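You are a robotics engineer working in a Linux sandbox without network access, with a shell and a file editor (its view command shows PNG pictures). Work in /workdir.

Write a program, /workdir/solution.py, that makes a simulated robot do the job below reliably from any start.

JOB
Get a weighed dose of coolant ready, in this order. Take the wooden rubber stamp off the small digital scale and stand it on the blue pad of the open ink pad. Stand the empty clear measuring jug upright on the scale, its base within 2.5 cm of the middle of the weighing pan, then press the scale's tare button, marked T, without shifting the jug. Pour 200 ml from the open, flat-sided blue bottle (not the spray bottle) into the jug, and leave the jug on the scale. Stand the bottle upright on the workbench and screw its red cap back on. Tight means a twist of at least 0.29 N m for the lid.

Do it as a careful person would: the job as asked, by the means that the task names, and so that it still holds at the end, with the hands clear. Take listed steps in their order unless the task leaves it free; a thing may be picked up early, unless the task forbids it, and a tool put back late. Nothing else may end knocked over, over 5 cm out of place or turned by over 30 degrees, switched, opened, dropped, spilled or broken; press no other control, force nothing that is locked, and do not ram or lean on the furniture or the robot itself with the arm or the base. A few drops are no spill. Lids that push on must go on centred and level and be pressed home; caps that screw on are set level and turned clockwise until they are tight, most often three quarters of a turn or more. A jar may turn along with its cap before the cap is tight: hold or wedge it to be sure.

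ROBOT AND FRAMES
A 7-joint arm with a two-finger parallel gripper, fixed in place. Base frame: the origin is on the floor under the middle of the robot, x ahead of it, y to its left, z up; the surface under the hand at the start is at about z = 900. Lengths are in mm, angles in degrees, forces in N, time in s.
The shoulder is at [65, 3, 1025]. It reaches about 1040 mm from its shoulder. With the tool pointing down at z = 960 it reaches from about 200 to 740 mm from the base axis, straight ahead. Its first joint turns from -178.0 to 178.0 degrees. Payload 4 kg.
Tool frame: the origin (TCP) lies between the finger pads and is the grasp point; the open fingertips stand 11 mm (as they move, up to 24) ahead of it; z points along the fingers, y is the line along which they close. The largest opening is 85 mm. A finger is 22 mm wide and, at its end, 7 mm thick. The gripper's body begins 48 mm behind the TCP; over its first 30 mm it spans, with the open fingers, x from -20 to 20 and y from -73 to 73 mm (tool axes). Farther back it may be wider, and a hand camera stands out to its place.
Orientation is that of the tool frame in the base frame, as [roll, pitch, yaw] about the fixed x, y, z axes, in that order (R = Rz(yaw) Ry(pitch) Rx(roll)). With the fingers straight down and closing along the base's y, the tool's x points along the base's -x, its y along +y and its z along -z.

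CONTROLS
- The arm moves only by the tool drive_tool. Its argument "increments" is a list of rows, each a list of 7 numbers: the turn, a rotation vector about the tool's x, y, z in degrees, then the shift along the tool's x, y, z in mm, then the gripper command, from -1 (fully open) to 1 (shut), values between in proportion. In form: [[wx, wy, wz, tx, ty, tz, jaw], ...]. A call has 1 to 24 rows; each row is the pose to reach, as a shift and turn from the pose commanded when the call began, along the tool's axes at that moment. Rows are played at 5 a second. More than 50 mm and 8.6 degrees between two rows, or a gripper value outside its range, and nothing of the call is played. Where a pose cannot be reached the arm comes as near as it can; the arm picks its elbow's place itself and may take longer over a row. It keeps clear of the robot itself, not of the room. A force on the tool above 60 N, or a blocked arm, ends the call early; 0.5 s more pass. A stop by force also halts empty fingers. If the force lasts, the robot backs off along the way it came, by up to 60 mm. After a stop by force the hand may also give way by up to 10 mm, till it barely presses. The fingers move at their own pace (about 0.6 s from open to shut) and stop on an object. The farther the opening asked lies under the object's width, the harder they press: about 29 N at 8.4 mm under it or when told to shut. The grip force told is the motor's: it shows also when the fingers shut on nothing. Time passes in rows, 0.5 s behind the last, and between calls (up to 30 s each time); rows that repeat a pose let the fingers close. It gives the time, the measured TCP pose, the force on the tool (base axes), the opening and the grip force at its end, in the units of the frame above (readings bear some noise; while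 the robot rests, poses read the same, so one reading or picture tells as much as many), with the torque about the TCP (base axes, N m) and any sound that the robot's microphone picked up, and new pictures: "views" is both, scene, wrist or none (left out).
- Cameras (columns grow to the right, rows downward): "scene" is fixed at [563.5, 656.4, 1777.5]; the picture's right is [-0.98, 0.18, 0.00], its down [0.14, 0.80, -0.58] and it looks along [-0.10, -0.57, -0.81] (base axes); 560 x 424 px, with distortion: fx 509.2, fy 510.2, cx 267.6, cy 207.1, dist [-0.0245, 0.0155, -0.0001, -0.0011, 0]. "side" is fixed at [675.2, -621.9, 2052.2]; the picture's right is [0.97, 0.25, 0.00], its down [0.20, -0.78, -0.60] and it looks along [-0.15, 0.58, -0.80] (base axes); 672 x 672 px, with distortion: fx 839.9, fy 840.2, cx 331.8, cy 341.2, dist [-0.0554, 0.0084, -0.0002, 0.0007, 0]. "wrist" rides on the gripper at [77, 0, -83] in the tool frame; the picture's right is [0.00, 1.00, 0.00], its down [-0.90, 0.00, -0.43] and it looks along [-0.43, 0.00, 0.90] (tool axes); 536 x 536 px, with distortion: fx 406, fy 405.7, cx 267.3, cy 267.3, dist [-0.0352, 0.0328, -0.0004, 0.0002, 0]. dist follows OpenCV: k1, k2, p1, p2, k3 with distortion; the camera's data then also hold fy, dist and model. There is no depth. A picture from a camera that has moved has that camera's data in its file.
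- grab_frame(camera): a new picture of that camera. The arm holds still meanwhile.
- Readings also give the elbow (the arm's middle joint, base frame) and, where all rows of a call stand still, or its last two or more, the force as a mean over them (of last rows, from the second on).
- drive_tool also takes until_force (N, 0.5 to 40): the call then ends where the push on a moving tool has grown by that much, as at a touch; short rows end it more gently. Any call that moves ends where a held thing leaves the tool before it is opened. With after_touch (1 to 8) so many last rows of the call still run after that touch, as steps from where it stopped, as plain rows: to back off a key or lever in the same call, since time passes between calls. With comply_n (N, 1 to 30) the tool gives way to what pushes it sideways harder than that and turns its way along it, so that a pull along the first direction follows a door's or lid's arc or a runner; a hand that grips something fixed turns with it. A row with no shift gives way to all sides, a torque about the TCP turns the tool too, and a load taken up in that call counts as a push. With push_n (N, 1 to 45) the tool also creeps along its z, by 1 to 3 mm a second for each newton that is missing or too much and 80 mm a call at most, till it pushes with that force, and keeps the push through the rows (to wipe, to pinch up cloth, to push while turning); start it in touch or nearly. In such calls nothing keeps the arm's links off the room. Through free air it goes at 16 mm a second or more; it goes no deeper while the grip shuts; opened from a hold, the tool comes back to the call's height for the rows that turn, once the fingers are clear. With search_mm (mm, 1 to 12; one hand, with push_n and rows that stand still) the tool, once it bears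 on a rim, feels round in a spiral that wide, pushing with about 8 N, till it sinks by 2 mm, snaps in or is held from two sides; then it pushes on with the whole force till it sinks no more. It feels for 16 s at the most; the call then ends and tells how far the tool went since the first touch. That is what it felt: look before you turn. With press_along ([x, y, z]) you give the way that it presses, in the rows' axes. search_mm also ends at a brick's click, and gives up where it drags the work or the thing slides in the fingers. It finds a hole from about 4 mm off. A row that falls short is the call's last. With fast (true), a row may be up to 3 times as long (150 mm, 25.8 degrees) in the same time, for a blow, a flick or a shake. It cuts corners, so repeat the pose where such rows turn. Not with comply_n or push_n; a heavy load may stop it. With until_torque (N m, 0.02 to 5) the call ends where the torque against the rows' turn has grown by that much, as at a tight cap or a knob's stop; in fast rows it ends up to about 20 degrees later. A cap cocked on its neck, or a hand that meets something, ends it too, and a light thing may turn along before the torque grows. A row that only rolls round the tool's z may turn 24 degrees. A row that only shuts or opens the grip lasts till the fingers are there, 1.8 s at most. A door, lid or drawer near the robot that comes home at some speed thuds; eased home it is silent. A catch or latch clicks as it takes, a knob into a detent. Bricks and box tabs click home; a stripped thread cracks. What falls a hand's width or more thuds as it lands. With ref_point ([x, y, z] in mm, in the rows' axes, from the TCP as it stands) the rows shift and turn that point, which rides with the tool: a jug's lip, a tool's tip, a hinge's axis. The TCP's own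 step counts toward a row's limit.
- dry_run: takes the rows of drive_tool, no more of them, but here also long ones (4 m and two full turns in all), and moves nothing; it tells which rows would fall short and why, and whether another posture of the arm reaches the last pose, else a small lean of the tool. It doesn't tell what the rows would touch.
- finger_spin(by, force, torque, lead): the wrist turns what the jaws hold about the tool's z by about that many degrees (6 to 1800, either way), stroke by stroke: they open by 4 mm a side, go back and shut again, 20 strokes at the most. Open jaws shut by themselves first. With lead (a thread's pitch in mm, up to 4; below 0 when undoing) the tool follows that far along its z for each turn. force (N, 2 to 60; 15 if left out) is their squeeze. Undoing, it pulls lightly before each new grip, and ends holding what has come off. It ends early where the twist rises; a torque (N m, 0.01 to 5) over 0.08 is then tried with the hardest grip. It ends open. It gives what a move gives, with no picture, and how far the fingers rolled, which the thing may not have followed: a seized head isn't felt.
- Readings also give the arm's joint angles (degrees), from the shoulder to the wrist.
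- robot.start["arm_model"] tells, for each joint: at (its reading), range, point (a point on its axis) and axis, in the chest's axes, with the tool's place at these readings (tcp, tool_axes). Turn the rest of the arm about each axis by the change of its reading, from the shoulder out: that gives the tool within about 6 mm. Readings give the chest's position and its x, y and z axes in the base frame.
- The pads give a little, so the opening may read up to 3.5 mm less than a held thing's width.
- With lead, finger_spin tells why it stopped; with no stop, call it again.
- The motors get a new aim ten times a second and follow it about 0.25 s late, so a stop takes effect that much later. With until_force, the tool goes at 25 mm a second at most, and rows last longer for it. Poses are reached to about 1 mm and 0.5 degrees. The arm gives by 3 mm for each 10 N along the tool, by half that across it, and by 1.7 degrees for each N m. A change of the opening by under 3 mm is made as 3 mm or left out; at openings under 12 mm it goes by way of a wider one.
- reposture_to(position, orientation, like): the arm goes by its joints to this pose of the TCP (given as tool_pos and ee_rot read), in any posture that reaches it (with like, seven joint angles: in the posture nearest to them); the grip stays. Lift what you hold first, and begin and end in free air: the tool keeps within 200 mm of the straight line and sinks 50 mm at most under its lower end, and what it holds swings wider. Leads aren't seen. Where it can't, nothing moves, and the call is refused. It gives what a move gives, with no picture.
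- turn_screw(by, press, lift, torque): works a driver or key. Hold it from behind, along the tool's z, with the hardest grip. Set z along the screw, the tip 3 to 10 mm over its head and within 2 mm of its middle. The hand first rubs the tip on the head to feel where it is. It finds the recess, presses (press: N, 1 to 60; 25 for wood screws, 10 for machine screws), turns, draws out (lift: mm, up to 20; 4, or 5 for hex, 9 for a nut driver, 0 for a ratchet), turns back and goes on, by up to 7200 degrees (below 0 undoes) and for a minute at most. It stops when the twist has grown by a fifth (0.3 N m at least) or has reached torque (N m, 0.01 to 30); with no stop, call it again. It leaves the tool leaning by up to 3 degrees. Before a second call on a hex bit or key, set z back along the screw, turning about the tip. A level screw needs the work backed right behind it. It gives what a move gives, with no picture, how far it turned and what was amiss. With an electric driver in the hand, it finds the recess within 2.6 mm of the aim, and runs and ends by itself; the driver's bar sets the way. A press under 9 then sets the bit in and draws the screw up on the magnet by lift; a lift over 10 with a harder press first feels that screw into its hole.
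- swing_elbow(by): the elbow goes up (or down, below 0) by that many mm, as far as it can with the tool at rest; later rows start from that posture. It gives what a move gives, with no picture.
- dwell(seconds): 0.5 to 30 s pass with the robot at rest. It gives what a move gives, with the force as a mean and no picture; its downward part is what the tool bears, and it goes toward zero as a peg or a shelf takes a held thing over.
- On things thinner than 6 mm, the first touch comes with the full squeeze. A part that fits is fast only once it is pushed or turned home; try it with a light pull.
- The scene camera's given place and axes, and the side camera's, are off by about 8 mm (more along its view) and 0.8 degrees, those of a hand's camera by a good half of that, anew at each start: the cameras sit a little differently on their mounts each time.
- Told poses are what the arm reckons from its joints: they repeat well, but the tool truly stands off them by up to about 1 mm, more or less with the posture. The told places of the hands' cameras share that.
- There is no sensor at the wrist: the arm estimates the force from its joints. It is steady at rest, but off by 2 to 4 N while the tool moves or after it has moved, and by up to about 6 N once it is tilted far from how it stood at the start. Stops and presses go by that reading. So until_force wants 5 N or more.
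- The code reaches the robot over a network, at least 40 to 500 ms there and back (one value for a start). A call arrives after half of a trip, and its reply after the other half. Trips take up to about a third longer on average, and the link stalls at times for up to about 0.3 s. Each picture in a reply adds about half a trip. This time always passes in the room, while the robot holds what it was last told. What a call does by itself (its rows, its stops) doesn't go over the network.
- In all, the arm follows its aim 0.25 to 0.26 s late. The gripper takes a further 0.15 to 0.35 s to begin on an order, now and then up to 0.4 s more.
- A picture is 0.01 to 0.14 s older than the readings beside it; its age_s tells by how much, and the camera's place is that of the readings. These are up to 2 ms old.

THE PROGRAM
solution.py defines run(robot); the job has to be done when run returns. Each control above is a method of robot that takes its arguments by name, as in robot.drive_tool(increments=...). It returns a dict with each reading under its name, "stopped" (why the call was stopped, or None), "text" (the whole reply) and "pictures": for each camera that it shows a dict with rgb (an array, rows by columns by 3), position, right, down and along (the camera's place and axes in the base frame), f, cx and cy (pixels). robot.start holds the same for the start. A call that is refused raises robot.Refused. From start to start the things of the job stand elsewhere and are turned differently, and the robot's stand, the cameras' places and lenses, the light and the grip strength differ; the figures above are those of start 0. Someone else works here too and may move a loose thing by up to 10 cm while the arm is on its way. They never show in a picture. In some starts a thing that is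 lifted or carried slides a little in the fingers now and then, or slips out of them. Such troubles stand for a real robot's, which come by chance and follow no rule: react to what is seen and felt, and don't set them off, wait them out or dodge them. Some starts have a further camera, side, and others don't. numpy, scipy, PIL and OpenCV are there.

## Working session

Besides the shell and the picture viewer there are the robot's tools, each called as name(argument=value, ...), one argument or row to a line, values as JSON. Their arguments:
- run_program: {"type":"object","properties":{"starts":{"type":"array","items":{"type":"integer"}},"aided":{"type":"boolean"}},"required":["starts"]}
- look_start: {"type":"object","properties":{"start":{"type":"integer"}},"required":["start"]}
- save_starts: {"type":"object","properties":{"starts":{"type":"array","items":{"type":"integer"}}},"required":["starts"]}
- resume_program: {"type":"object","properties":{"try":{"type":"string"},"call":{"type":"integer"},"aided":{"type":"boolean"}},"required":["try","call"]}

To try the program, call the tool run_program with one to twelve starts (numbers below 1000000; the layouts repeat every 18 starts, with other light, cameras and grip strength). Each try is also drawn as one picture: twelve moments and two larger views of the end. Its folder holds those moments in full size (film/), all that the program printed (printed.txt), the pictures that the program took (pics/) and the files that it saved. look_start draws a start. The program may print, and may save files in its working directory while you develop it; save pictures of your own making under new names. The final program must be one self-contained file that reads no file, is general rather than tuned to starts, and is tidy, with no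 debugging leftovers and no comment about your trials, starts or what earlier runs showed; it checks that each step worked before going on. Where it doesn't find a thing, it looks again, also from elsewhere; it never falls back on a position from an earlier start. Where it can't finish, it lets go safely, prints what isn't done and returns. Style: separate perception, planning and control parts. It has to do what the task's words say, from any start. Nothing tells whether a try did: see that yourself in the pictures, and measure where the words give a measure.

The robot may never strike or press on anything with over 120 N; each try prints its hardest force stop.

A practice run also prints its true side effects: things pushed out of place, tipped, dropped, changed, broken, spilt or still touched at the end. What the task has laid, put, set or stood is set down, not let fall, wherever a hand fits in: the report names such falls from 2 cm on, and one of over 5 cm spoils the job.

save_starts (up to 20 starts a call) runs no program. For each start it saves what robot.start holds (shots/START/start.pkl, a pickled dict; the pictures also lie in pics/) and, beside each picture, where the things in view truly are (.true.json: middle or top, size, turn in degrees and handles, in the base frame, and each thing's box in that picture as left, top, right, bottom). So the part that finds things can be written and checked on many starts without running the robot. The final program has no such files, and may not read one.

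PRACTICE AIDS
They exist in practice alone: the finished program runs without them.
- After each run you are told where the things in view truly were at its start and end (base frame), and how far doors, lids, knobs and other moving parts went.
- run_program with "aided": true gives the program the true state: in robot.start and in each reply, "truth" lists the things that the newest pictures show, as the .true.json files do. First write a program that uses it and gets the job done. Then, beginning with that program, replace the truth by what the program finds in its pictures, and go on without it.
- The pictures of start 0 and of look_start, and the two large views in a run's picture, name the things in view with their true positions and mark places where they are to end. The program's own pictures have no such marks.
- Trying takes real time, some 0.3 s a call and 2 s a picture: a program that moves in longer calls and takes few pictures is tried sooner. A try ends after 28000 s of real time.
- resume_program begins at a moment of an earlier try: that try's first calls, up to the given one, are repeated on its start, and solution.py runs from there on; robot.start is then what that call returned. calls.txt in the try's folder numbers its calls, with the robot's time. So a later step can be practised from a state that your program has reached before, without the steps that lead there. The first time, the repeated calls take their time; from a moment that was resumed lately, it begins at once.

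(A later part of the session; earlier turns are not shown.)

run_program(
  starts=[1,2,3,4,5,6],
  aided=true,
)

```text
start 1: the program ran to its end; ended at 286 s after 169 calls; force stops 0; side effects: none; picture: runs/012_start1/film.png
truly, at the start (base frame, mm): rubber stamp middle [414.0, -20.0, 957.0], turned 0.0 degrees; ink top [833.0, -35.0, 914.0], turned 6.0 degrees; measuring jug middle [629.0, 142.0, 972.0], turned 0.0 degrees; bench scale pan top [414.0, -20.0, 918.0], turned -90.0 degrees; bench scale tare button middle [310.0, -75.0, 919.0], slid to -0.0 (shut 0.0, open 2.0); coolant bottle middle [307.0, 223.0, 1011.0], turned 94.0 degrees; workbench top top [596.0, 30.0, 900.0], turned -90.0 degrees; bench scale middle [396.0, -20.0, 909.0], turned -90.0 degrees; thick steel plate middle [376.0, -310.0, 901.0], turned 91.0 degrees
truly, at the end (base frame, mm): rubber stamp middle [834.0, -35.0, 953.0], turned 6.0 degrees; ink top [833.0, -35.0, 914.0], turned 6.0 degrees; measuring jug middle [428.0, -21.0, 990.0], turned 0.0 degrees; bench scale tare button middle [310.0, -75.0, 919.0], slid to -0.0 (shut 0.0, open 2.0); coolant bottle middle [337.0, 197.0, 1011.0], turned 123.0 degrees; workbench top top [596.0, 30.0, 900.0], turned -90.0 degrees; lid middle [337.0, 197.0, 1116.0], turned -125.0 degrees; bench scale middle [396.0, -20.0, 909.0], turned -90.0 degrees; folder bending handle middle [377.0, 470.0, 962.0], turned to -0.0 degrees (shut 0.0, open 100.0); folder clamp middle [587.0, 470.0, 1064.0], turned to 80.0 degrees (shut 0.0, open 80.0)
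truly, parts that move: bench scale tare button slides from 0 (shut) to 2 (open) mm: -0 at the start, -0 to 1.6 on the way, -0 at the end; folder clamp turns from 0 (shut) to 80 (open) degrees: 80 at the start, 80 to 80 on the way, 80 at the end; press lever turns from 0 (shut) to 80 (open) degrees: -0 at the start, -0 to -0 on the way, -0 at the end; middle workbench drawer slides from 0 (shut) to 445 (open) mm: 0 at the start, 0 to 0 on the way, 0 at the end; degreaser bottle trigger turns from 0 (shut) to 20 (open) degrees: -0 at the start, -0 to -0 on the way, -0 at the end; folder bending handle turns from 0 (shut) to 100 (open) degrees: -0 at the start, -0 to -0 on the way, -0 at the end
survey 0.0
move_stamp 37.1
    held stamp 56.9 [-12.2  -0.7  21.3] tilt 0 dyaw 45 foot 955.0 gap 30.8 26.9
    held stamp 61.5 [-12.2   0.8  20.9] tilt 0 dyaw 45 foot 984.0 gap 30.8 26.6
weigh 70.6
    held bottle 82.5 [  0.1  -0.4 112. ] tilt 0 dyaw 45 foot 953.0 gap 32.8 26.4
    held bottle 85.8 [ -0.1   0.3 112.1] tilt 0 dyaw 45 foot 955.0 gap 32.8 26.8
    held bottle 87.0 [  0.1   0.1 111.5] tilt 0 dyaw 45 foot 953.0 gap 32.8 26.6
move_jug 111.0
    held jug 125.3 [  1.4 -52.3  70.2] tilt 2 dyaw -2 foot 951.0 gap 5.2 25.2
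    held jug 128.7 [  2.5 -52.8  70.4] tilt 1 dyaw -1 foot 960.0 gap 5.2 24.7
tare 137.0
pour 154.3
    held bottle 172.2 [ -0.9   0.7 111.9] tilt 0 dyaw 45 foot 955.0 gap 32.8 26.7
    held bottle 176.1 [ -1.    0.6 112.3] tilt 0 dyaw 45 foot 955.0 gap 32.8 26.7
    held bottle 177.5 [ -1.    0.3 111.6] tilt 0 dyaw 45 foot 934.0 gap 32.8 26.9
    held bottle 209.6 [21.   0.  12.6] tilt 0 dyaw 178 foot 1009.0 gap 57.2 26.4
put_cap_on 230.2
    held cap 249.1 [ 0.3 -0.4 18.8] tilt 0 dyaw -40 foot 1010.0 gap 39.6 26.7
calls 170 pictures 59 clock 285.8 real 578 cpu 3

start 2: the program ran to its end; ended at 241 s after 161 calls; force stops 0; side effects: none; picture: runs/012_start2/film.png
truly, at the start (base frame, mm): rubber stamp middle [208.0, -378.0, 957.0], turned -45.0 degrees; ink top [478.0, -458.0, 914.0], turned -8.0 degrees; measuring jug middle [684.0, -275.0, 972.0], turned -45.0 degrees; bench scale pan top [208.0, -378.0, 918.0], turned -135.0 degrees; bench scale tare button middle [96.0, -343.0, 919.0], slid to -0.0 (shut 0.0, open 2.0); coolant bottle middle [287.0, -205.0, 1011.0], turned 65.0 degrees; workbench top top [372.0, -471.0, 900.0], turned -135.0 degrees; bench scale middle [195.0, -365.0, 909.0], turned -135.0 degrees; thick steel plate middle [-24.0, -556.0, 901.0], turned 46.0 degrees
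truly, at the end (base frame, mm): rubber stamp middle [477.0, -459.0, 953.0], turned -8.0 degrees; ink top [478.0, -458.0, 914.0], turned -8.0 degrees; measuring jug middle [218.0, -389.0, 990.0], turned -46.0 degrees; bench scale pan top [208.0, -378.0, 918.0], turned -135.0 degrees; bench scale tare button middle [96.0, -343.0, 919.0], slid to -0.0 (shut 0.0, open 2.0); coolant bottle middle [284.0, -210.0, 1011.0], turned 38.0 degrees; workbench top top [372.0, -471.0, 900.0], turned -135.0 degrees; lid middle [284.0, -210.0, 1116.0], turned 121.0 degrees; bench scale middle [195.0, -365.0, 909.0], turned -135.0 degrees; folder bending handle middle [528.0, -5.0, 962.0], turned to -0.0 degrees (shut 0.0, open 100.0); ink pad middle [483.0, -422.0, 908.0], turned -8.0 degrees; folder clamp middle [676.0, -153.0, 1064.0], turned to 80.0 degrees (shut 0.0, open 80.0)
truly, parts that move: bench scale tare button slides from 0 (shut) to 2 (open) mm: -0 at the start, -0 to 1.5 on the way, -0 at the end; folder clamp turns from 0 (shut) to 80 (open) degrees: 80 at the start, 80 to 80 on the way, 80 at the end; press lever turns from 0 (shut) to 80 (open) degrees: -0 at the start, -0 to -0 on the way, -0 at the end; press ram slides from 0 (shut) to 69 (open) mm: 0 at the start, 0 to 0 on the way, 0 at the end; folder bending handle turns from 0 (shut) to 100 (open) degrees: -0 at the start, -0 to -0 on the way, -0 at the end; degreaser bottle trigger turns from 0 (shut) to 20 (open) degrees: -0 at the start, -0 to -0 on the way, -0 at the end; top right parts cabinet drawer slides from 0 (shut) to 125 (open) mm: 0 at the start, 0 to 0 on the way, 0 at the end; middle right parts cabinet drawer slides from 0 (shut) to 125 (open) mm: 0 at the start, 0 to 0 on the way, 0 at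 the end
survey 0.0
move_stamp 32.5
    held stamp 47.0 [-1.5  0.1 25.1] tilt 0 dyaw 45 foot 955.0 gap 30.0 28.7
    held stamp 50.0 [-0.9  0.2 25.1] tilt 1 dyaw 45 foot 984.0 gap 30.0 28.8
weigh 58.2
    held bottle 68.0 [  0.5  -0.2 111.1] tilt 0 dyaw 105 foot 954.0 gap 32.9 30.1
    held bottle 70.5 [ -0.3   0.2 111.6] tilt 1 dyaw 105 foot 955.0 gap 32.9 29.9
    held bottle 71.3 [  0.9   0.5 112. ] tilt 1 dyaw 105 foot 953.0 gap 32.9 30.2
move_jug 92.0
   93.8 bottle off by [-3.  1.  0.] 1
   104.9 jug off by [  0.8 -79.2   0. ] 1
Setback: the jug has moved.
    held jug 120.5 [-10.7 -52.3  68.7] tilt 1 dyaw 1 foot 1008.0 gap 5.9 29.0
    held jug 125.0 [-10.9 -52.9  68.6] tilt 1 dyaw 1 foot 1005.0 gap 5.9 28.8
    held jug 126.5 [-11.1 -52.1  68.8] tilt 1 dyaw 1 foot 961.0 gap 5.9 28.9
tare 133.9
pour 149.5
    held bottle 171.4 [20.2  0.1 11.9] tilt 1 dyaw 179 foot 1008.0 gap 57.4 29.9
   190.1 bottle off by [-2. -3.  0.] 0
put_cap_on 190.1
    held cap 208.9 [ 0.3  0.5 17.4] tilt 1 dyaw -76 foot 1011.0 gap 39.2 29.5
calls 161 pictures 57 clock 240.6 real 504 cpu 8

start 3: the program ran to its end; ended at 332 s after 175 calls; force stops 0; side effects: none; picture: runs/012_start3/film.png
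truly, at the start (base frame, mm): rubber stamp middle [414.0, 180.0, 957.0], turned 0.0 degrees; ink top [759.0, 164.0, 914.0], turned 5.0 degrees; measuring jug middle [632.0, 359.0, 972.0], turned 0.0 degrees; bench scale pan top [414.0, 180.0, 918.0], turned -90.0 degrees; bench scale tare button middle [310.0, 125.0, 919.0], slid to -0.0 (shut 0.0, open 2.0); coolant bottle middle [415.0, 361.0, 1011.0], turned 37.0 degrees; workbench top top [596.0, 230.0, 900.0], turned -90.0 degrees; lid middle [330.0, 520.0, 911.0], turned 0.0 degrees
truly, at the end (base frame, mm): rubber stamp middle [760.0, 165.0, 953.0], turned 5.0 degrees; ink top [759.0, 164.0, 914.0], turned 5.0 degrees; measuring jug middle [430.0, 179.0, 990.0], turned -2.0 degrees; bench scale pan top [414.0, 180.0, 918.0], turned -90.0 degrees; bench scale tare button middle [310.0, 125.0, 919.0], slid to -0.0 (shut 0.0, open 2.0); coolant bottle middle [422.0, 364.0, 1011.0], turned -18.0 degrees; workbench top top [596.0, 230.0, 900.0], turned -90.0 degrees; lid middle [422.0, 364.0, 1116.0], turned -130.0 degrees; bench scale middle [396.0, 180.0, 909.0], turned -90.0 degrees; folder clamp middle [587.0, 670.0, 1064.0], turned to 80.0 degrees (shut 0.0, open 80.0); folder bending handle middle [377.0, 670.0, 962.0], turned to -0.0 degrees (shut 0.0, open 100.0)
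truly, parts that move: bench scale tare button slides from 0 (shut) to 2 (open) mm: -0 at the start, -0 to 1.6 on the way, -0 at the end; deburring machine switch turns from 0 (shut) to 90 (open) degrees: 0 at the start, 0 to 0 on the way, 0 at the end; degreaser bottle trigger turns from 0 (shut) to 20 (open) degrees: -0 at the start, -0 to -0 on the way, -0 at the end; folder clamp turns from 0 (shut) to 80 (open) degrees: 80 at the start, 80 to 80 on the way, 80 at the end; folder bending handle turns from 0 (shut) to 100 (open) degrees: -0 at the start, -0 to -0 on the way, -0 at the end; press lever turns from 0 (shut) to 80 (open) degrees: -0 at the start, -0 to -0 on the way, -0 at the end; press ram slides from 0 (shut) to 69 (open) mm: 0 at the start, 0 to 0 on the way, 0 at the end; marking die slides from 0 (shut) to 12 (open) mm: -0 at the start, -0 to -0 on the way, -0 at the end
survey 0.0
move_stamp 38.6
    held stamp 56.2 [-9.   0.3 24. ] tilt 0 dyaw -14 foot 954.0 gap 30.4 36.3
    held stamp 60.7 [-8.3 -0.2 23.6] tilt 0 dyaw -15 foot 984.0 gap 30.4 36.4
weigh 70.7
    held bottle 83.3 [-20.2   0.1 110.6] tilt 1 dyaw -15 foot 953.0 gap 32.7 36.0
    held bottle 86.4 [-20.1  -0.3 110.7] tilt 1 dyaw -15 foot 954.0 gap 32.7 35.3
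    held bottle 88.0 [-20.5   0.1 111.1] tilt 1 dyaw -15 foot 950.0 gap 32.7 35.6
move_jug 113.7
   115.4 bottle off by [3. 1. 0.] 0
    held jug 129.4 [  2.9 -52.4  68.1] tilt 1 dyaw -2 foot 954.0 gap 5.3 35.7
    held jug 133.1 [  2.3 -53.2  68.6] tilt 1 dyaw -2 foot 962.0 gap 5.3 35.6
tare 142.5
pour 163.7
    held bottle 184.9 [-19.9  -0.7 111.3] tilt 0 dyaw -15 foot 952.0 gap 32.7 36.6
    held bottle 188.1 [-20.   -0.8 110.6] tilt 1 dyaw -14 foot 953.0 gap 32.7 36.8
    held bottle 189.9 [-20.4  -0.  111.8] tilt 0 dyaw -14 foot 933.0 gap 32.7 37.0
    held bottle 224.8 [20.2  0.4 11.5] tilt 0 dyaw 0 foot 1009.0 gap 57.4 36.8
put_cap_on 267.1
    held cap 290.6 [-0.2  0.  17.8] tilt 0 dyaw -60 foot 1009.0 gap 39.5 36.4
calls 174 pictures 59 clock 331.7 real 641 cpu 3

start 4: the program ran to its end; ended at 318 s after 183 calls; force stops 0; side effects: none; picture: runs/012_start4/film.png
truly, at the start (base frame, mm): rubber stamp middle [660.0, -4.0, 957.0], turned 45.0 degrees; ink top [838.0, 250.0, 914.0], turned -180.0 degrees; measuring jug middle [686.0, 425.0, 972.0], turned 45.0 degrees; bench scale pan top [660.0, -4.0, 918.0], turned -45.0 degrees; bench scale tare button middle [626.0, -117.0, 919.0], slid to -0.0 (shut 0.0, open 2.0); coolant bottle middle [548.0, 231.0, 1011.0], turned 152.0 degrees; workbench top top [754.0, 160.0, 900.0], turned -45.0 degrees; folder clamp middle [436.0, 464.0, 1064.0], turned to 80.0 degrees (shut 0.0, open 80.0); press lever middle [96.0, 542.0, 1243.0], turned to -0.0 degrees (shut 0.0, open 80.0); folder bending handle middle [288.0, 316.0, 962.0], turned to -0.0 degrees (shut 0.0, open 100.0); press ram middle [40.0, 549.0, 1127.0], slid to 0.0 (shut 0.0, open 69.0); lid middle [361.0, 177.0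, 911.0], turned 45.0 degrees; marking die middle [40.0, 549.0, 1020.0], slid to -0.0 (shut 0.0, open 12.0)
truly, at the end (base frame, mm): rubber stamp middle [837.0, 248.0, 953.0], turned 0.0 degrees; ink top [838.0, 250.0, 914.0], turned -180.0 degrees; measuring jug middle [632.0, -6.0, 990.0], turned 44.0 degrees; bench scale pan top [660.0, -4.0, 918.0], turned -45.0 degrees; bench scale tare button middle [626.0, -117.0, 919.0], slid to -0.0 (shut 0.0, open 2.0); coolant bottle middle [524.0, 231.0, 1011.0], turned 38.0 degrees; workbench top top [754.0, 160.0, 900.0], turned -45.0 degrees; lid middle [524.0, 231.0, 1116.0], turned -50.0 degrees; folder clamp middle [436.0, 464.0, 1064.0], turned to 80.0 degrees (shut 0.0, open 80.0); folder bending handle middle [288.0, 316.0, 962.0], turned to -0.0 degrees (shut 0.0, open 100.0); bench scale middle [648.0, -17.0, 909.0], turned -45.0 degrees; ink pad middle [838.0, 214.0, 908.0], turned -180.0 degrees; middle workbench drawer middle [663.0, 69.0, 777.0], slid to 0.0 (shut 0.0, open 445.0)
truly, parts that move: bench scale tare button slides from 0 (shut) to 2 (open) mm: -0 at the start, -0 to 1.5 on the way, -0 at the end; folder clamp turns from 0 (shut) to 80 (open) degrees: 80 at the start, 80 to 80 on the way, 80 at the end; press lever turns from 0 (shut) to 80 (open) degrees: -0 at the start, -0 to -0 on the way, -0 at the end; folder bending handle turns from 0 (shut) to 100 (open) degrees: -0 at the start, -0 to -0 on the way, -0 at the end; press ram slides from 0 (shut) to 69 (open) mm: 0 at the start, 0 to 0 on the way, 0 at the end; marking die slides from 0 (shut) to 12 (open) mm: -0 at the start, -0 to -0 on the way, -0 at the end; middle workbench drawer slides from 0 (shut) to 445 (open) mm: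 0 at the start, 0 to 0 on the way, 0 at the end; degreaser bottle trigger turns from 0 (shut) to 20 (open) degrees: -0 at the start, -0 to -0 on the way, -0 at the end
survey 0.0
move_stamp 39.7
    held stamp 51.0 [-13.7   0.2  21.9] tilt 0 dyaw -15 foot 954.0 gap 30.8 25.9
    held stamp 54.9 [-13.8   0.3  19.9] tilt 4 dyaw -14 foot 981.0 gap 30.4 25.7
weigh 63.6
    held bottle 74.8 [-40.7   0.9 104.8] tilt 0 dyaw 120 foot 952.0 gap 34.0 25.0
    held bottle 78.2 [-42.4   0.3 104.1] tilt 1 dyaw 120 foot 953.0 gap 34.0 25.5
    held bottle 79.7 [-41.5  -0.  104. ] tilt 0 dyaw 120 foot 951.0 gap 34.0 25.5
move_jug 104.8
    held jug 118.5 [-9.8 52.6 67.4] tilt 1 dyaw -1 foot 953.0 gap 6.0 24.9
    held jug 120.9 [-10.8  52.3  67.6] tilt 1 dyaw -1 foot 962.0 gap 6.0 25.2
    held jug 124.6 [-10.7  53.1  67.9] tilt 1 dyaw -1 foot 962.0 gap 6.0 25.3
tare 132.8
pour 150.9
    held bottle 166.1 [-20.9   0.8 109.7] tilt 0 dyaw 119 foot 954.0 gap 34.0 25.8
    held bottle 170.2 [-23.2  -0.3 115.7] tilt 0 dyaw 118 foot 948.0 gap 34.0 26.5
    held bottle 171.7 [-23.2   0.  115.8] tilt 0 dyaw 118 foot 929.0 gap 34.0 26.1
    held bottle 205.1 [21.1 -0.8 13.8] tilt 0 dyaw -2 foot 1009.0 gap 57.1 26.3
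put_cap_on 251.9
    held cap 277.8 [ 0.7  0.4 18.1] tilt 0 dyaw 75 foot 1010.0 gap 39.1 24.8
calls 181 pictures 60 clock 317.4 real 763 cpu 4

start 5: the program ran to its end; ended at 261 s after 162 calls; force stops 0; side effects: none; picture: runs/012_start5/film.png
truly, at the start (base frame, mm): rubber stamp middle [364.0, -520.0, 957.0], turned 0.0 degrees; ink top [769.0, -438.0, 914.0], turned -156.0 degrees; measuring jug middle [679.0, -257.0, 972.0], turned 0.0 degrees; bench scale pan top [364.0, -520.0, 918.0], turned -90.0 degrees; bench scale tare button middle [260.0, -575.0, 919.0], slid to -0.0 (shut 0.0, open 2.0); coolant bottle middle [348.0, -336.0, 1011.0], turned 25.0 degrees; workbench top top [546.0, -470.0, 900.0], turned -90.0 degrees; folder clamp middle [537.0, -30.0, 1064.0], turned to 80.0 degrees (shut 0.0, open 80.0); press lever middle [351.0, 265.0, 1243.0], turned to -0.0 degrees (shut 0.0, open 80.0); folder bending handle middle [327.0, -30.0, 962.0], turned to -0.0 degrees (shut 0.0, open 100.0); press ram middle [316.0, 310.0, 1127.0], slid to 0.0 (shut 0.0, open 69.0); marking die middle [316.0, 310.0, 1020.0], slid to -0.0 (shut 0.0, open 12.0); lid middle [280.0, -180.0, 911.0], turned 0.0 degrees
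truly, at the end (base frame, mm): rubber stamp middle [769.0, -438.0, 953.0], turned 24.0 degrees; ink top [769.0, -438.0, 914.0], turned -156.0 degrees; measuring jug middle [380.0, -519.0, 990.0], turned 2.0 degrees; bench scale pan top [364.0, -520.0, 918.0], turned -90.0 degrees; bench scale tare button middle [260.0, -575.0, 919.0], slid to -0.0 (shut 0.0, open 2.0); coolant bottle middle [348.0, -339.0, 1011.0], turned 1.0 degrees; workbench top top [546.0, -470.0, 900.0], turned -90.0 degrees; lid middle [348.0, -339.0, 1116.0], turned -97.0 degrees; bench scale middle [346.0, -520.0, 909.0], turned -90.0 degrees; folder bending handle middle [327.0, -30.0, 962.0], turned to -0.0 degrees (shut 0.0, open 100.0); folder clamp middle [537.0, -30.0, 1064.0], turned to 80.0 degrees (shut 0.0, open 80.0); middle workbench drawer middle [417.0, -470.0, 777.0], slid to 0.0 (shut 0.0, open 445.0)
truly, parts that move: bench scale tare button slides from 0 (shut) to 2 (open) mm: -0 at the start, -0 to 1.6 on the way, -0 at the end; folder clamp turns from 0 (shut) to 80 (open) degrees: 80 at the start, 80 to 80 on the way, 80 at the end; press lever turns from 0 (shut) to 80 (open) degrees: -0 at the start, -0 to -0 on the way, -0 at the end; folder bending handle turns from 0 (shut) to 100 (open) degrees: -0 at the start, -0 to -0 on the way, -0 at the end; press ram slides from 0 (shut) to 69 (open) mm: 0 at the start, 0 to 0 on the way, 0 at the end; marking die slides from 0 (shut) to 12 (open) mm: -0 at the start, -0 to -0 on the way, -0 at the end; top right parts cabinet drawer slides from 0 (shut) to 125 (open) mm: 0 at the start, 0 to 0 on the way, 0 at the end; middle workbench drawer slides from 0 (shut) to 445 (open) mm: 0 at the start, 0 to 0 on the way, 0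 at the end
survey 0.0
move_stamp 38.2
    held stamp 52.4 [-12.9   0.2  20.7] tilt 1 dyaw 61 foot 955.0 gap 30.8 31.1
    held stamp 56.6 [-13.2   0.7  20.2] tilt 0 dyaw 60 foot 986.0 gap 30.8 30.4
weigh 64.5
    held bottle 74.1 [-42.8  -0.5 106.6] tilt 0 dyaw 75 foot 949.0 gap 32.8 30.8
    held bottle 76.6 [-43.2   0.1 106.3] tilt 1 dyaw 75 foot 950.0 gap 32.8 30.9
    held bottle 77.5 [-43.4   0.3 106.3] tilt 1 dyaw 75 foot 949.0 gap 32.8 30.8
move_jug 99.1
    held jug 111.8 [ 2.5 53.3 69.5] tilt 1 dyaw 0 foot 953.0 gap 5.2 29.1
    held jug 116.1 [ 3.5 52.4 68.9] tilt 1 dyaw 0 foot 962.0 gap 5.2 29.8
tare 123.3
pour 141.4
    held bottle 162.8 [21.1 -0.6 12.2] tilt 1 dyaw -2 foot 1008.0 gap 57.2 30.9
put_cap_on 200.9
    held cap 226.7 [-0.   0.7 17.6] tilt 0 dyaw 71 foot 1011.0 gap 39.2 30.7
calls 163 pictures 53 clock 261.0 real 536 cpu 3

start 6: the program ran to its end; ended at 332 s after 184 calls; force stops 0; side effects: none; picture: runs/012_start6/film.png
truly, at the start (base frame, mm): rubber stamp middle [660.0, -75.0, 957.0], turned 45.0 degrees; ink top [848.0, 102.0, 914.0], turned 85.0 degrees; measuring jug middle [587.0, 239.0, 972.0], turned 45.0 degrees; bench scale pan top [660.0, -75.0, 918.0], turned -45.0 degrees; bench scale tare button middle [626.0, -187.0, 919.0], slid to -0.0 (shut 0.0, open 2.0); coolant bottle middle [525.0, 25.0, 1011.0], turned 163.0 degrees; workbench top top [754.0, 89.0, 900.0], turned -45.0 degrees; press lever middle [96.0, 471.0, 1243.0], turned to -0.0 degrees (shut 0.0, open 80.0); folder clamp middle [436.0, 393.0, 1064.0], turned to 80.0 degrees (shut 0.0, open 80.0); folder bending handle middle [288.0, 245.0, 962.0], turned to -0.0 degrees (shut 0.0, open 100.0); press ram middle [40.0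, 478.0, 1127.0], slid to 0.0 (shut 0.0, open 69.0); lid middle [361.0, 106.0, 911.0], turned 45.0 degrees; marking die middle [40.0, 478.0, 1020.0], slid to -0.0 (shut 0.0, open 12.0)
truly, at the end (base frame, mm): rubber stamp middle [848.0, 102.0, 953.0], turned 85.0 degrees; ink top [848.0, 102.0, 914.0], turned 85.0 degrees; measuring jug middle [673.0, -65.0, 990.0], turned 43.0 degrees; bench scale pan top [660.0, -75.0, 918.0], turned -45.0 degrees; bench scale tare button middle [626.0, -187.0, 919.0], slid to -0.0 (shut 0.0, open 2.0); coolant bottle middle [506.0, 26.0, 1011.0], turned 56.0 degrees; workbench top top [754.0, 89.0, 900.0], turned -45.0 degrees; lid middle [506.0, 26.0, 1116.0], turned -38.0 degrees; bench scale middle [648.0, -88.0, 909.0], turned -45.0 degrees; folder bending handle middle [288.0, 245.0, 962.0], turned to -0.0 degrees (shut 0.0, open 100.0); folder clamp middle [436.0, 393.0, 1064.0], turned to 80.0 degrees (shut 0.0, open 80.0); middle workbench drawer middle [663.0, -2.0, 777.0], slid to 0.0 (shut 0.0, open 445.0); ink pad middle [812.0, 105.0, 908.0], turned 85.0 degrees
truly, parts that move: bench scale tare button slides from 0 (shut) to 2 (open) mm: -0 at the start, -0 to 1.6 on the way, -0 at the end; press lever turns from 0 (shut) to 80 (open) degrees: -0 at the start, -0 to -0 on the way, -0 at the end; folder clamp turns from 0 (shut) to 80 (open) degrees: 80 at the start, 80 to 80 on the way, 80 at the end; folder bending handle turns from 0 (shut) to 100 (open) degrees: -0 at the start, -0 to -0 on the way, -0 at the end; press ram slides from 0 (shut) to 69 (open) mm: 0 at the start, 0 to 0 on the way, 0 at the end; marking die slides from 0 (shut) to 12 (open) mm: -0 at the start, -0 to -0 on the way, -0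 at the end; middle workbench drawer slides from 0 (shut) to 445 (open) mm: 0 at the start, 0 to 0 on the way, 0 at the end; degreaser bottle trigger turns from 0 (shut) to 20 (open) degrees: -0 at the start, -0 to -0 on the way, -0 at the end
survey 0.0
move_stamp 40.2
    held stamp 55.8 [-16.2   0.3  18.3] tilt 0 dyaw 30 foot 955.0 gap 30.9 23.7
    held stamp 59.3 [-15.3  -0.2  18.1] tilt 0 dyaw 30 foot 984.0 gap 30.9 23.4
weigh 68.8
    held bottle 82.6 [-43.2  -0.6 106.8] tilt 1 dyaw 165 foot 950.0 gap 32.7 23.9
    held bottle 85.3 [-40.5  -0.2 105.7] tilt 1 dyaw 165 foot 950.0 gap 32.7 23.6
    held bottle 86.7 [-41.2  -0.1 107.5] tilt 1 dyaw 165 foot 948.0 gap 32.7 23.9
move_jug 110.5
    held jug 124.4 [  2.3 -59.   69.5] tilt 1 dyaw 28 foot 954.0 gap 4.8 21.6
    held jug 127.1 [  2.6 -59.2  68.7] tilt 1 dyaw 28 foot 962.0 gap 4.8 21.4
    held jug 129.8 [  2.6 -59.6  70.1] tilt 1 dyaw 28 foot 963.0 gap 4.8 21.8
tare 138.5
pour 156.8
    held bottle 172.7 [-20.4  -0.2 109.6] tilt 0 dyaw 149 foot 954.0 gap 33.9 23.9
    held bottle 177.3 [-21.   -0.1 110.4] tilt 0 dyaw 149 foot 954.0 gap 33.9 23.3
    held bottle 178.8 [-20.8  -0.3 110.1] tilt 0 dyaw 149 foot 934.0 gap 33.9 23.0
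    held bottle 214.1 [21.6  0.3 12.3] tilt 0 dyaw -2 foot 1009.0 gap 57.3 24.1
put_cap_on 262.4
    held cap 290.2 [-0.3 -0.2 17.8] tilt 0 dyaw 85 foot 1010.0 gap 39.3 23.3
calls 182 pictures 60 clock 331.6 real 689 cpu 4
```

```bash
cd /workdir; for s in 1 2 3 4 5 6; do echo == $s; grep -c REFUSED runs/012_start$s/trace.txt; grep REFUSED runs/012_start$s/trace.txt; grep -o "miss [0-9]*" runs/012_start$s/trace.txt | awk '{printf $2" "}'; echo; grep put_cap_on runs/012_start$s/trace.txt | grep -v picture | tail -11 | cut -c1-260 | sed 's/dev_run.put_cap_on.//'; done; ls -la runs/012_start1 | head -20
```

```text
== 1
0
4 6 1 4 4 4 9 0 4 0 5 1 1 6 12 3 2 3 7 7 1 4 6 1 0 0 1 1 3 4 4 7 
151 move/drive 262.3 drive_ p[334.7, 194.8, 1157.9] F[1.3, -1.0, 2.1] Mz0.21 gap 39.6/26.8 q[29, 4, -7, 82, 0, 94, 165] 
153 feel/drive 266.1 drive_ p[335.3, 195.2, 1137.3] F[0.7, 0.1, 0.5] Mz0.11 gap 39.6/26.5 q[28, 3, -7, 86, 0, 90, 164] ["stopped in row 14: the force on the tool changed by as much as was asked; the commanded pose now lies on the row's line,
155 hold_still 267.8 drive_ p[335.2, 195.2, 1137.2] F[-1.4, -1.5, 22.4] Mz0.07 gap 39.6/27.0 q[28, 3, -7, 87, 0, 90, 164] 
156 roll 270.6 drive_ p[335.3, 195.6, 1136.0] F[0.1, -1.0, 22.6] Mz0.08 gap 39.6/26.2 q[30, 3, -5, 87, 0, 90, 84] 
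158 roll 273.7 drive_ p[335.6, 195.6, 1135.1] F[-0.4, -0.3, 22.3] Mz0.16 gap 39.6/26.3 q[32, 3, -3, 87, 0, 89, 5] 
160 roll 276.8 drive_ p[335.5, 195.3, 1134.2] F[-0.4, -1.3, 22.0] Mz0.14 gap 39.6/26.1 q[34, 3, -1, 87, 0, 89, -75] 
162 roll 279.0 drive_ p[335.6, 195.5, 1134.0] F[2.1, -0.3, 1.6] Mz0.02 gap 39.6/26.9 q[34, 3, -1, 88, 0, 89, -100] ['stopped in row 3: the torque grew by the amount asked; the commanded pose is now the measured one']
164 roll 280.9 drive_ p[336.4, 196.4, 1133.8] F[0.5, -1.3, 21.7] Mz0.52 gap 39.6/26.7 q[35, 3, 0, 88, 0, 88, -120] 
166 drive 282.1 drive_ p[336.3, 196.5, 1133.8] F[2.1, 0.0, 7.2] Mz0.35 gap 39.6/26.7 q[35, 2, 0, 88, 0, 88, -120] 
167 release/grip/hold_still 284.4 drive_ p[336.3, 196.5, 1133.8] F[1.7, -0.2, -0.2] Mz0.19 gap 85.2/0.1 q[35, 2, 0, 88, 0, 88, -120] 
168 back_out/move/drive 285.8 drive_ p[335.6, 196.1, 1175.3] F[0.8, -0.5, 0.3] Mz0.08 gap 85.2/0.1 q[35, 3, 0, 80, 0, 96, -121] 
== 2
1
REFUSED reposture_to it found no way there; nothing moved [ 70.  12.   0.  28.   0. 108.   0.]
3 3 1 1 1 4 1 4 5 3 0 1 3 1 8 4 11 2 0 1 2 1 1 1 1 1 1 4 3 7 10 
142 move/drive 218.6 drive_ p[281.4, -206.6, 1157.5] F[0.8, -1.2, -0.7] Mz0.03 gap 39.2/29.9 q[-33, -2, 10, 88, 0, 94, 164] 
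144 feel/drive 222.2 drive_ p[282.9, -206.9, 1135.8] F[0.8, 0.2, -0.3] Mz-0.04 gap 39.2/29.6 q[-33, -2, 10, 92, 0, 90, 164] ["stopped in row 14: the force on the tool changed by as much as was asked; the commanded pose now lies on the row's 
146 hold_still 223.4 drive_ p[282.8, -206.9, 1135.7] F[0.5, 1.4, 24.2] Mz-0.03 gap 39.2/29.8 q[-33, -2, 10, 92, 0, 90, 165] 
147 roll 227.3 drive_ p[282.7, -206.8, 1134.8] F[-2.4, 1.3, 25.8] Mz0.04 gap 39.2/29.8 q[-33, -2, 9, 92, 0, 89, 85] 
149 roll 230.1 drive_ p[282.9, -206.3, 1133.6] F[-1.7, 0.8, 27.0] Mz-0.02 gap 39.2/29.8 q[-34, -2, 8, 93, 0, 89, 5] 
151 roll 233.4 drive_ p[283.2, -206.1, 1132.8] F[-1.5, 3.6, 26.6] Mz0.01 gap 39.2/29.6 q[-35, -2, 8, 93, 0, 89, -75] 
153 roll 235.1 drive_ p[282.4, -208.4, 1132.6] F[-0.8, 1.6, 0.4] Mz-0.05 gap 39.2/30.0 q[-35, -2, 8, 92, 1, 89, -101] ['stopped in row 4: the torque grew by the amount asked; the commanded pose is now the measured one']
155 roll 236.6 drive_ p[284.1, -209.4, 1132.4] F[-2.2, -0.8, 25.0] Mz0.31 gap 39.2/30.0 q[-35, -2, 7, 93, 0, 88, -120] 
157 drive 237.5 drive_ p[284.0, -209.3, 1132.5] F[-1.9, -3.0, 10.1] Mz0.1 gap 39.2/29.9 q[-35, -2, 7, 93, 0, 88, -120] 
158 release/grip/hold_still 239.4 drive_ p[284.2, -209.2, 1132.4] F[-0.5, -1.4, -0.7] Mz-0.04 gap 85.1/0.0 q[-35, -2, 7, 93, 0, 88, -120] 
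159 back_out/move/drive 240.6 drive_ p[283.5, -207.7, 1172.8] F[0.2, -0.6, -0.2] Mz-0.02 gap 85.1/0.0 q[-35, -2, 8, 85, 0, 96, -121] 
== 3
2
REFUSED reposture_to it found no way there; nothing moved [ 74. -19.  55. 104. -32.  29.  76.]
REFUSED reposture_to it found no way there; nothing moved [ 78.   6.  20. 106. -61. -20.  55.]
3 3 3 4 4 5 1 6 8 9 3 0 5 1 13 0 2 2 3 2 1 1 5 6 1 2 1 0 3 2 1 0 3 2 
155 move/drive 304.2 drive_ p[421.3, 364.2, 1158.3] F[-0.4, -2.1, 0.4] Mz0.17 gap 39.5/36.7 q[30, 34, -37, 45, 20, 106, 154] 
157 feel/drive 308.5 drive_ p[420.1, 363.6, 1136.7] F[-1.5, -1.4, 2.0] Mz0.11 gap 39.5/36.8 q[28, 33, -40, 51, 21, 102, 152] ["stopped in row 14: the force on the tool changed by as much as was asked; the commanded pose now lies on the row's
159 hold_still 310.6 drive_ p[420.0, 363.5, 1136.6] F[-2.1, -2.3, 28.2] Mz0.12 gap 39.5/36.4 q[27, 32, -40, 52, 21, 101, 152] 
160 roll 314.1 drive_ p[420.2, 364.1, 1135.3] F[-0.6, -1.5, 32.5] Mz0.04 gap 39.5/36.8 q[34, 30, -23, 53, 12, 99, 78] 
162 roll 317.7 drive_ p[420.4, 363.7, 1134.4] F[-0.6, -2.6, 29.8] Mz0.15 gap 39.1/36.7 q[42, 28, -7, 54, 3, 97, 3] 
164 roll 321.2 drive_ p[420.3, 363.7, 1132.6] F[-2.6, -1.4, 31.0] Mz0.11 gap 39.5/36.6 q[50, 28, 9, 54, -4, 97, -72] 
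166 roll 323.7 drive_ p[421.1, 363.7, 1132.1] F[0.2, -0.4, 0.9] Mz0.12 gap 39.5/36.5 q[52, 28, 14, 55, -6, 97, -95] ['stopped in row 3: the torque grew by the amount asked; the commanded pose is now the measured one']
168 roll 326.0 drive_ p[421.0, 363.5, 1131.0] F[-0.4, -0.6, 29.8] Mz0.58 gap 39.5/36.9 q[54, 27, 18, 57, -8, 95, -113] 
170 drive 327.6 drive_ p[421.0, 363.5, 1131.0] F[0.0, 0.3, 15.5] Mz0.51 gap 39.5/37.1 q[54, 27, 18, 56, -8, 96, -114] 
171 release/grip/hold_still 330.1 drive_ p[420.9, 363.5, 1130.9] F[0.2, -0.1, 1.1] Mz0.28 gap 84.7/0.1 q[55, 27, 18, 56, -8, 96, -114] 
172 back_out/move/drive 331.7 drive_ p[420.2, 363.6, 1167.2] F[0.1, -0.6, 0.5] Mz0.2 gap 84.7/0.0 q[53, 29, 18, 46, -9, 104, -114] 
== 4
3
REFUSED reposture_to it found no way there; nothing moved [ 70.  12.   0.  28.   0. 108.   0.]
REFUSED reposture_to it found no way there; nothing moved [ -5.  28. -19.  74.  60.  16. -64.]
REFUSED reposture_to it found no way there; nothing moved [-10.  31. -13.  87.  82. -36. -54.]
3 1 5 2 2 0 0 2 1 2 0 2 3 2 2 1 0 1 1 2 7 2 2 1 2 0 1 2 2 0 2 3 0 2 3 1 4 2 
162 move/drive 293.2 drive_ p[524.6, 231.6, 1158.1] F[0.6, 1.3, 0.1] Mz0.02 gap 38.9/25.5 q[12, 34, -37, 44, 20, 106, 154] 
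164 feel/drive 296.1 drive_ p[524.3, 232.0, 1147.1] F[0.7, -0.3, 0.4] Mz0.16 gap 38.9/26.4 q[11, 34, -37, 46, 20, 104, 154] ["stopped in row 9: the force on the tool changed by as much as was asked; the commanded pose now lies on the row's l
166 hold_still 297.8 drive_ p[523.4, 232.3, 1146.5] F[0.7, 0.6, 20.5] Mz0.08 gap 38.9/26.0 q[11, 33, -37, 48, 20, 103, 153] 
167 roll 300.6 drive_ p[522.8, 233.2, 1129.7] F[-0.2, 2.1, 22.7] Mz0.16 gap 38.9/25.9 q[17, 31, -20, 52, 11, 98, 78] 
169 roll 303.8 drive_ p[523.9, 232.7, 1128.6] F[1.2, 3.0, 21.7] Mz0.06 gap 38.9/26.2 q[24, 29, -4, 53, 2, 97, 4] 
171 roll 307.0 drive_ p[523.6, 231.6, 1127.4] F[1.1, 1.9, 21.8] Mz0.03 gap 38.9/25.3 q[32, 29, 12, 53, -6, 98, -71] 
173 roll 310.7 drive_ p[523.7, 230.7, 1126.7] F[0.6, 1.0, 1.0] Mz-0.02 gap 38.9/25.8 q[38, 29, 24, 54, -12, 98, -127] ['stopped in row 6: the torque grew by the amount asked; the commanded pose is now the measured one']
175 roll 312.7 drive_ p[523.4, 230.2, 1126.6] F[-0.7, 0.3, 21.9] Mz0.36 gap 38.9/25.5 q[40, 29, 28, 55, -14, 97, -145] 
177 drive 313.9 drive_ p[523.3, 230.3, 1126.6] F[-1.3, -0.3, 10.9] Mz0.2 gap 38.9/25.9 q[40, 29, 28, 55, -14, 98, -145] 
178 release/grip/hold_still 316.1 drive_ p[523.4, 230.1, 1126.6] F[0.7, 0.5, -0.3] Mz0.05 gap 85.2/0.0 q[40, 29, 28, 55, -14, 98, -145] 
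179 back_out/move/drive 317.4 drive_ p[523.6, 230.6, 1164.8] F[1.8, 0.6, 0.2] Mz0.0 gap 85.2/0.0 q[38, 31, 28, 45, -15, 106, -146] 
== 5
0
1 3 5 3 2 1 5 6 2 0 2 3 4 4 0 1 2 3 2 1 1 3 5 2 2 15 2 0 1 2 8 2 3 2 2 2 5 1 1 0 4 3 1 
144 move/drive 239.9 drive_ p[348.9, -334.7, 1158.9] F[0.2, 0.1, 2.9] Mz-0.02 gap 39.2/30.1 q[-66, 20, -28, 63, 9, 98, 157] 
146 feel/drive 243.3 drive_ p[349.0, -335.8, 1136.2] F[-0.6, -0.1, 1.4] Mz-0.05 gap 39.2/30.6 q[-67, 20, -28, 68, 9, 94, 157] ["stopped in row 14: the force on the tool changed by as much as was asked; the commanded pose now lies on the row'
148 hold_still 244.7 drive_ p[349.0, -335.7, 1136.1] F[-2.9, 0.9, 25.4] Mz-0.1 gap 39.2/30.7 q[-67, 20, -28, 68, 9, 93, 157] 
149 roll 247.3 drive_ p[348.7, -335.6, 1135.0] F[-1.9, 3.3, 27.8] Mz-0.11 gap 39.2/30.5 q[-57, 18, -12, 69, 4, 93, 82] 
151 roll 250.7 drive_ p[348.6, -335.6, 1134.0] F[-1.3, 2.6, 26.0] Mz0.01 gap 39.2/31.2 q[-47, 17, 3, 70, -1, 92, 6] 
153 roll 253.6 drive_ p[349.3, -335.3, 1133.0] F[-0.7, 2.7, 24.7] Mz-0.08 gap 39.2/30.8 q[-37, 18, 18, 70, -5, 92, -70] 
155 roll 255.3 drive_ p[348.7, -337.3, 1132.5] F[1.0, 0.8, 0.9] Mz-0.01 gap 39.2/30.5 q[-34, 18, 23, 70, -6, 92, -93] ['stopped in row 3: the torque grew by the amount asked; the commanded pose is now the measured one']
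157 roll 256.9 drive_ p[348.3, -338.3, 1131.9] F[-2.1, 1.9, 27.0] Mz0.34 gap 39.6/31.3 q[-32, 18, 26, 71, -7, 92, -112] 
159 drive 257.8 drive_ p[348.3, -338.1, 1131.9] F[-0.8, -0.2, 13.0] Mz0.11 gap 39.6/30.6 q[-31, 18, 27, 71, -7, 92, -112] 
160 release/grip/hold_still 259.8 drive_ p[348.2, -338.2, 1131.9] F[0.1, 1.3, 3.4] Mz-0.08 gap 85.2/0.1 q[-31, 18, 27, 71, -7, 92, -112] 
161 back_out/move/drive 261.0 drive_ p[348.3, -336.9, 1171.6] F[0.3, -0.8, -0.1] Mz-0.05 gap 85.2/0.0 q[-32, 18, 27, 62, -8, 100, -112] 
== 6
3
REFUSED reposture_to it found no way there; nothing moved [ 70.  12.   0.  28.   0. 108.   0.]
REFUSED reposture_to it found no way there; nothing moved [ -7.  40. -71.  77.  93.  10. -83.]
REFUSED reposture_to it found no way there; nothing moved [-36.  50. -67.  81. 123. -35. -79.]
4 5 0 3 2 1 0 0 2 1 3 1 3 2 2 2 0 1 1 1 2 4 4 0 4 1 0 1 2 3 4 3 1 1 1 1 2 1 0 
163 move/drive 306.2 drive_ p[504.2, 25.7, 1158.4] F[-0.1, 0.0, -0.4] Mz0.01 gap 39.3/24.2 q[-14, 21, -28, 62, 10, 99, 157] 
165 feel/drive 310.3 drive_ p[503.8, 26.6, 1136.8] F[-0.5, 0.6, 0.3] Mz-0.03 gap 39.3/23.8 q[-15, 20, -29, 67, 10, 95, 157] ["stopped in row 14: the force on the tool changed by as much as was asked; the commanded pose now lies on the row's 
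167 hold_still 312.1 drive_ p[503.6, 26.7, 1136.7] F[-1.3, -0.4, 19.4] Mz-0.07 gap 39.3/23.6 q[-15, 20, -29, 68, 10, 94, 157] 
168 roll 314.9 drive_ p[504.0, 27.2, 1135.6] F[-1.2, 2.0, 21.8] Mz0.0 gap 39.3/24.0 q[-6, 18, -14, 68, 5, 93, 81] 
170 roll 318.2 drive_ p[504.1, 26.6, 1134.4] F[1.1, 1.7, 20.9] Mz0.14 gap 39.3/24.0 q[3, 18, 0, 69, 0, 93, 5] 
172 roll 321.5 drive_ p[504.1, 26.2, 1133.1] F[0.3, 1.5, 18.6] Mz0.05 gap 39.3/24.1 q[12, 18, 14, 70, -4, 92, -71] 
174 roll 324.4 drive_ p[503.5, 25.2, 1132.3] F[-1.1, 0.8, 0.1] Mz0.05 gap 39.3/23.3 q[16, 18, 20, 70, -6, 93, -102] ['stopped in row 4: the torque grew by the amount asked; the commanded pose is now the measured one']
176 roll 326.4 drive_ p[504.6, 25.4, 1131.3] F[-0.5, -0.9, 19.3] Mz0.22 gap 39.6/23.1 q[18, 17, 23, 71, -7, 91, -121] 
178 drive 327.8 drive_ p[504.6, 25.5, 1131.2] F[0.2, -0.2, 7.2] Mz0.16 gap 39.6/23.9 q[18, 18, 23, 71, -7, 92, -121] 
179 release/grip/hold_still 330.2 drive_ p[504.7, 25.6, 1131.2] F[-0.4, 0.8, 0.8] Mz0.03 gap 85.2/0.1 q[18, 18, 23, 71, -7, 92, -121] 
180 back_out/move/drive 331.6 drive_ p[503.3, 24.8, 1172.4] F[-0.2, 0.5, -3.0] Mz-0.07 gap 85.2/0.0 q[17, 18, 23, 62, -8, 100, -121] 
total 52572
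drwxr-xr-x  4 agent agent     4096 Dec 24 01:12 .
drwxr-xr-x 20 agent agent     4096 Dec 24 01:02 ..
-rw-r--r--  1 agent agent     3785 Jan  1  1970 calls.txt
drwxr-xr-x  2 agent agent     4096 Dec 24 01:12 film
-rw-r--r--  1 agent agent  1346990 Jan  1  1970 film.png
-rw-r--r--  1 agent agent 52373419 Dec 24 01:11 log.pkl
drwxr-xr-x  2 agent agent     4096 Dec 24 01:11 pics
-rw-r--r--  1 agent agent     1105 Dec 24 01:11 printed.txt
-rw-r--r--  1 agent agent    56434 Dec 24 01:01 solution.py
-rw-r--r--  1 agent agent    21476 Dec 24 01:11 trace.txt
```

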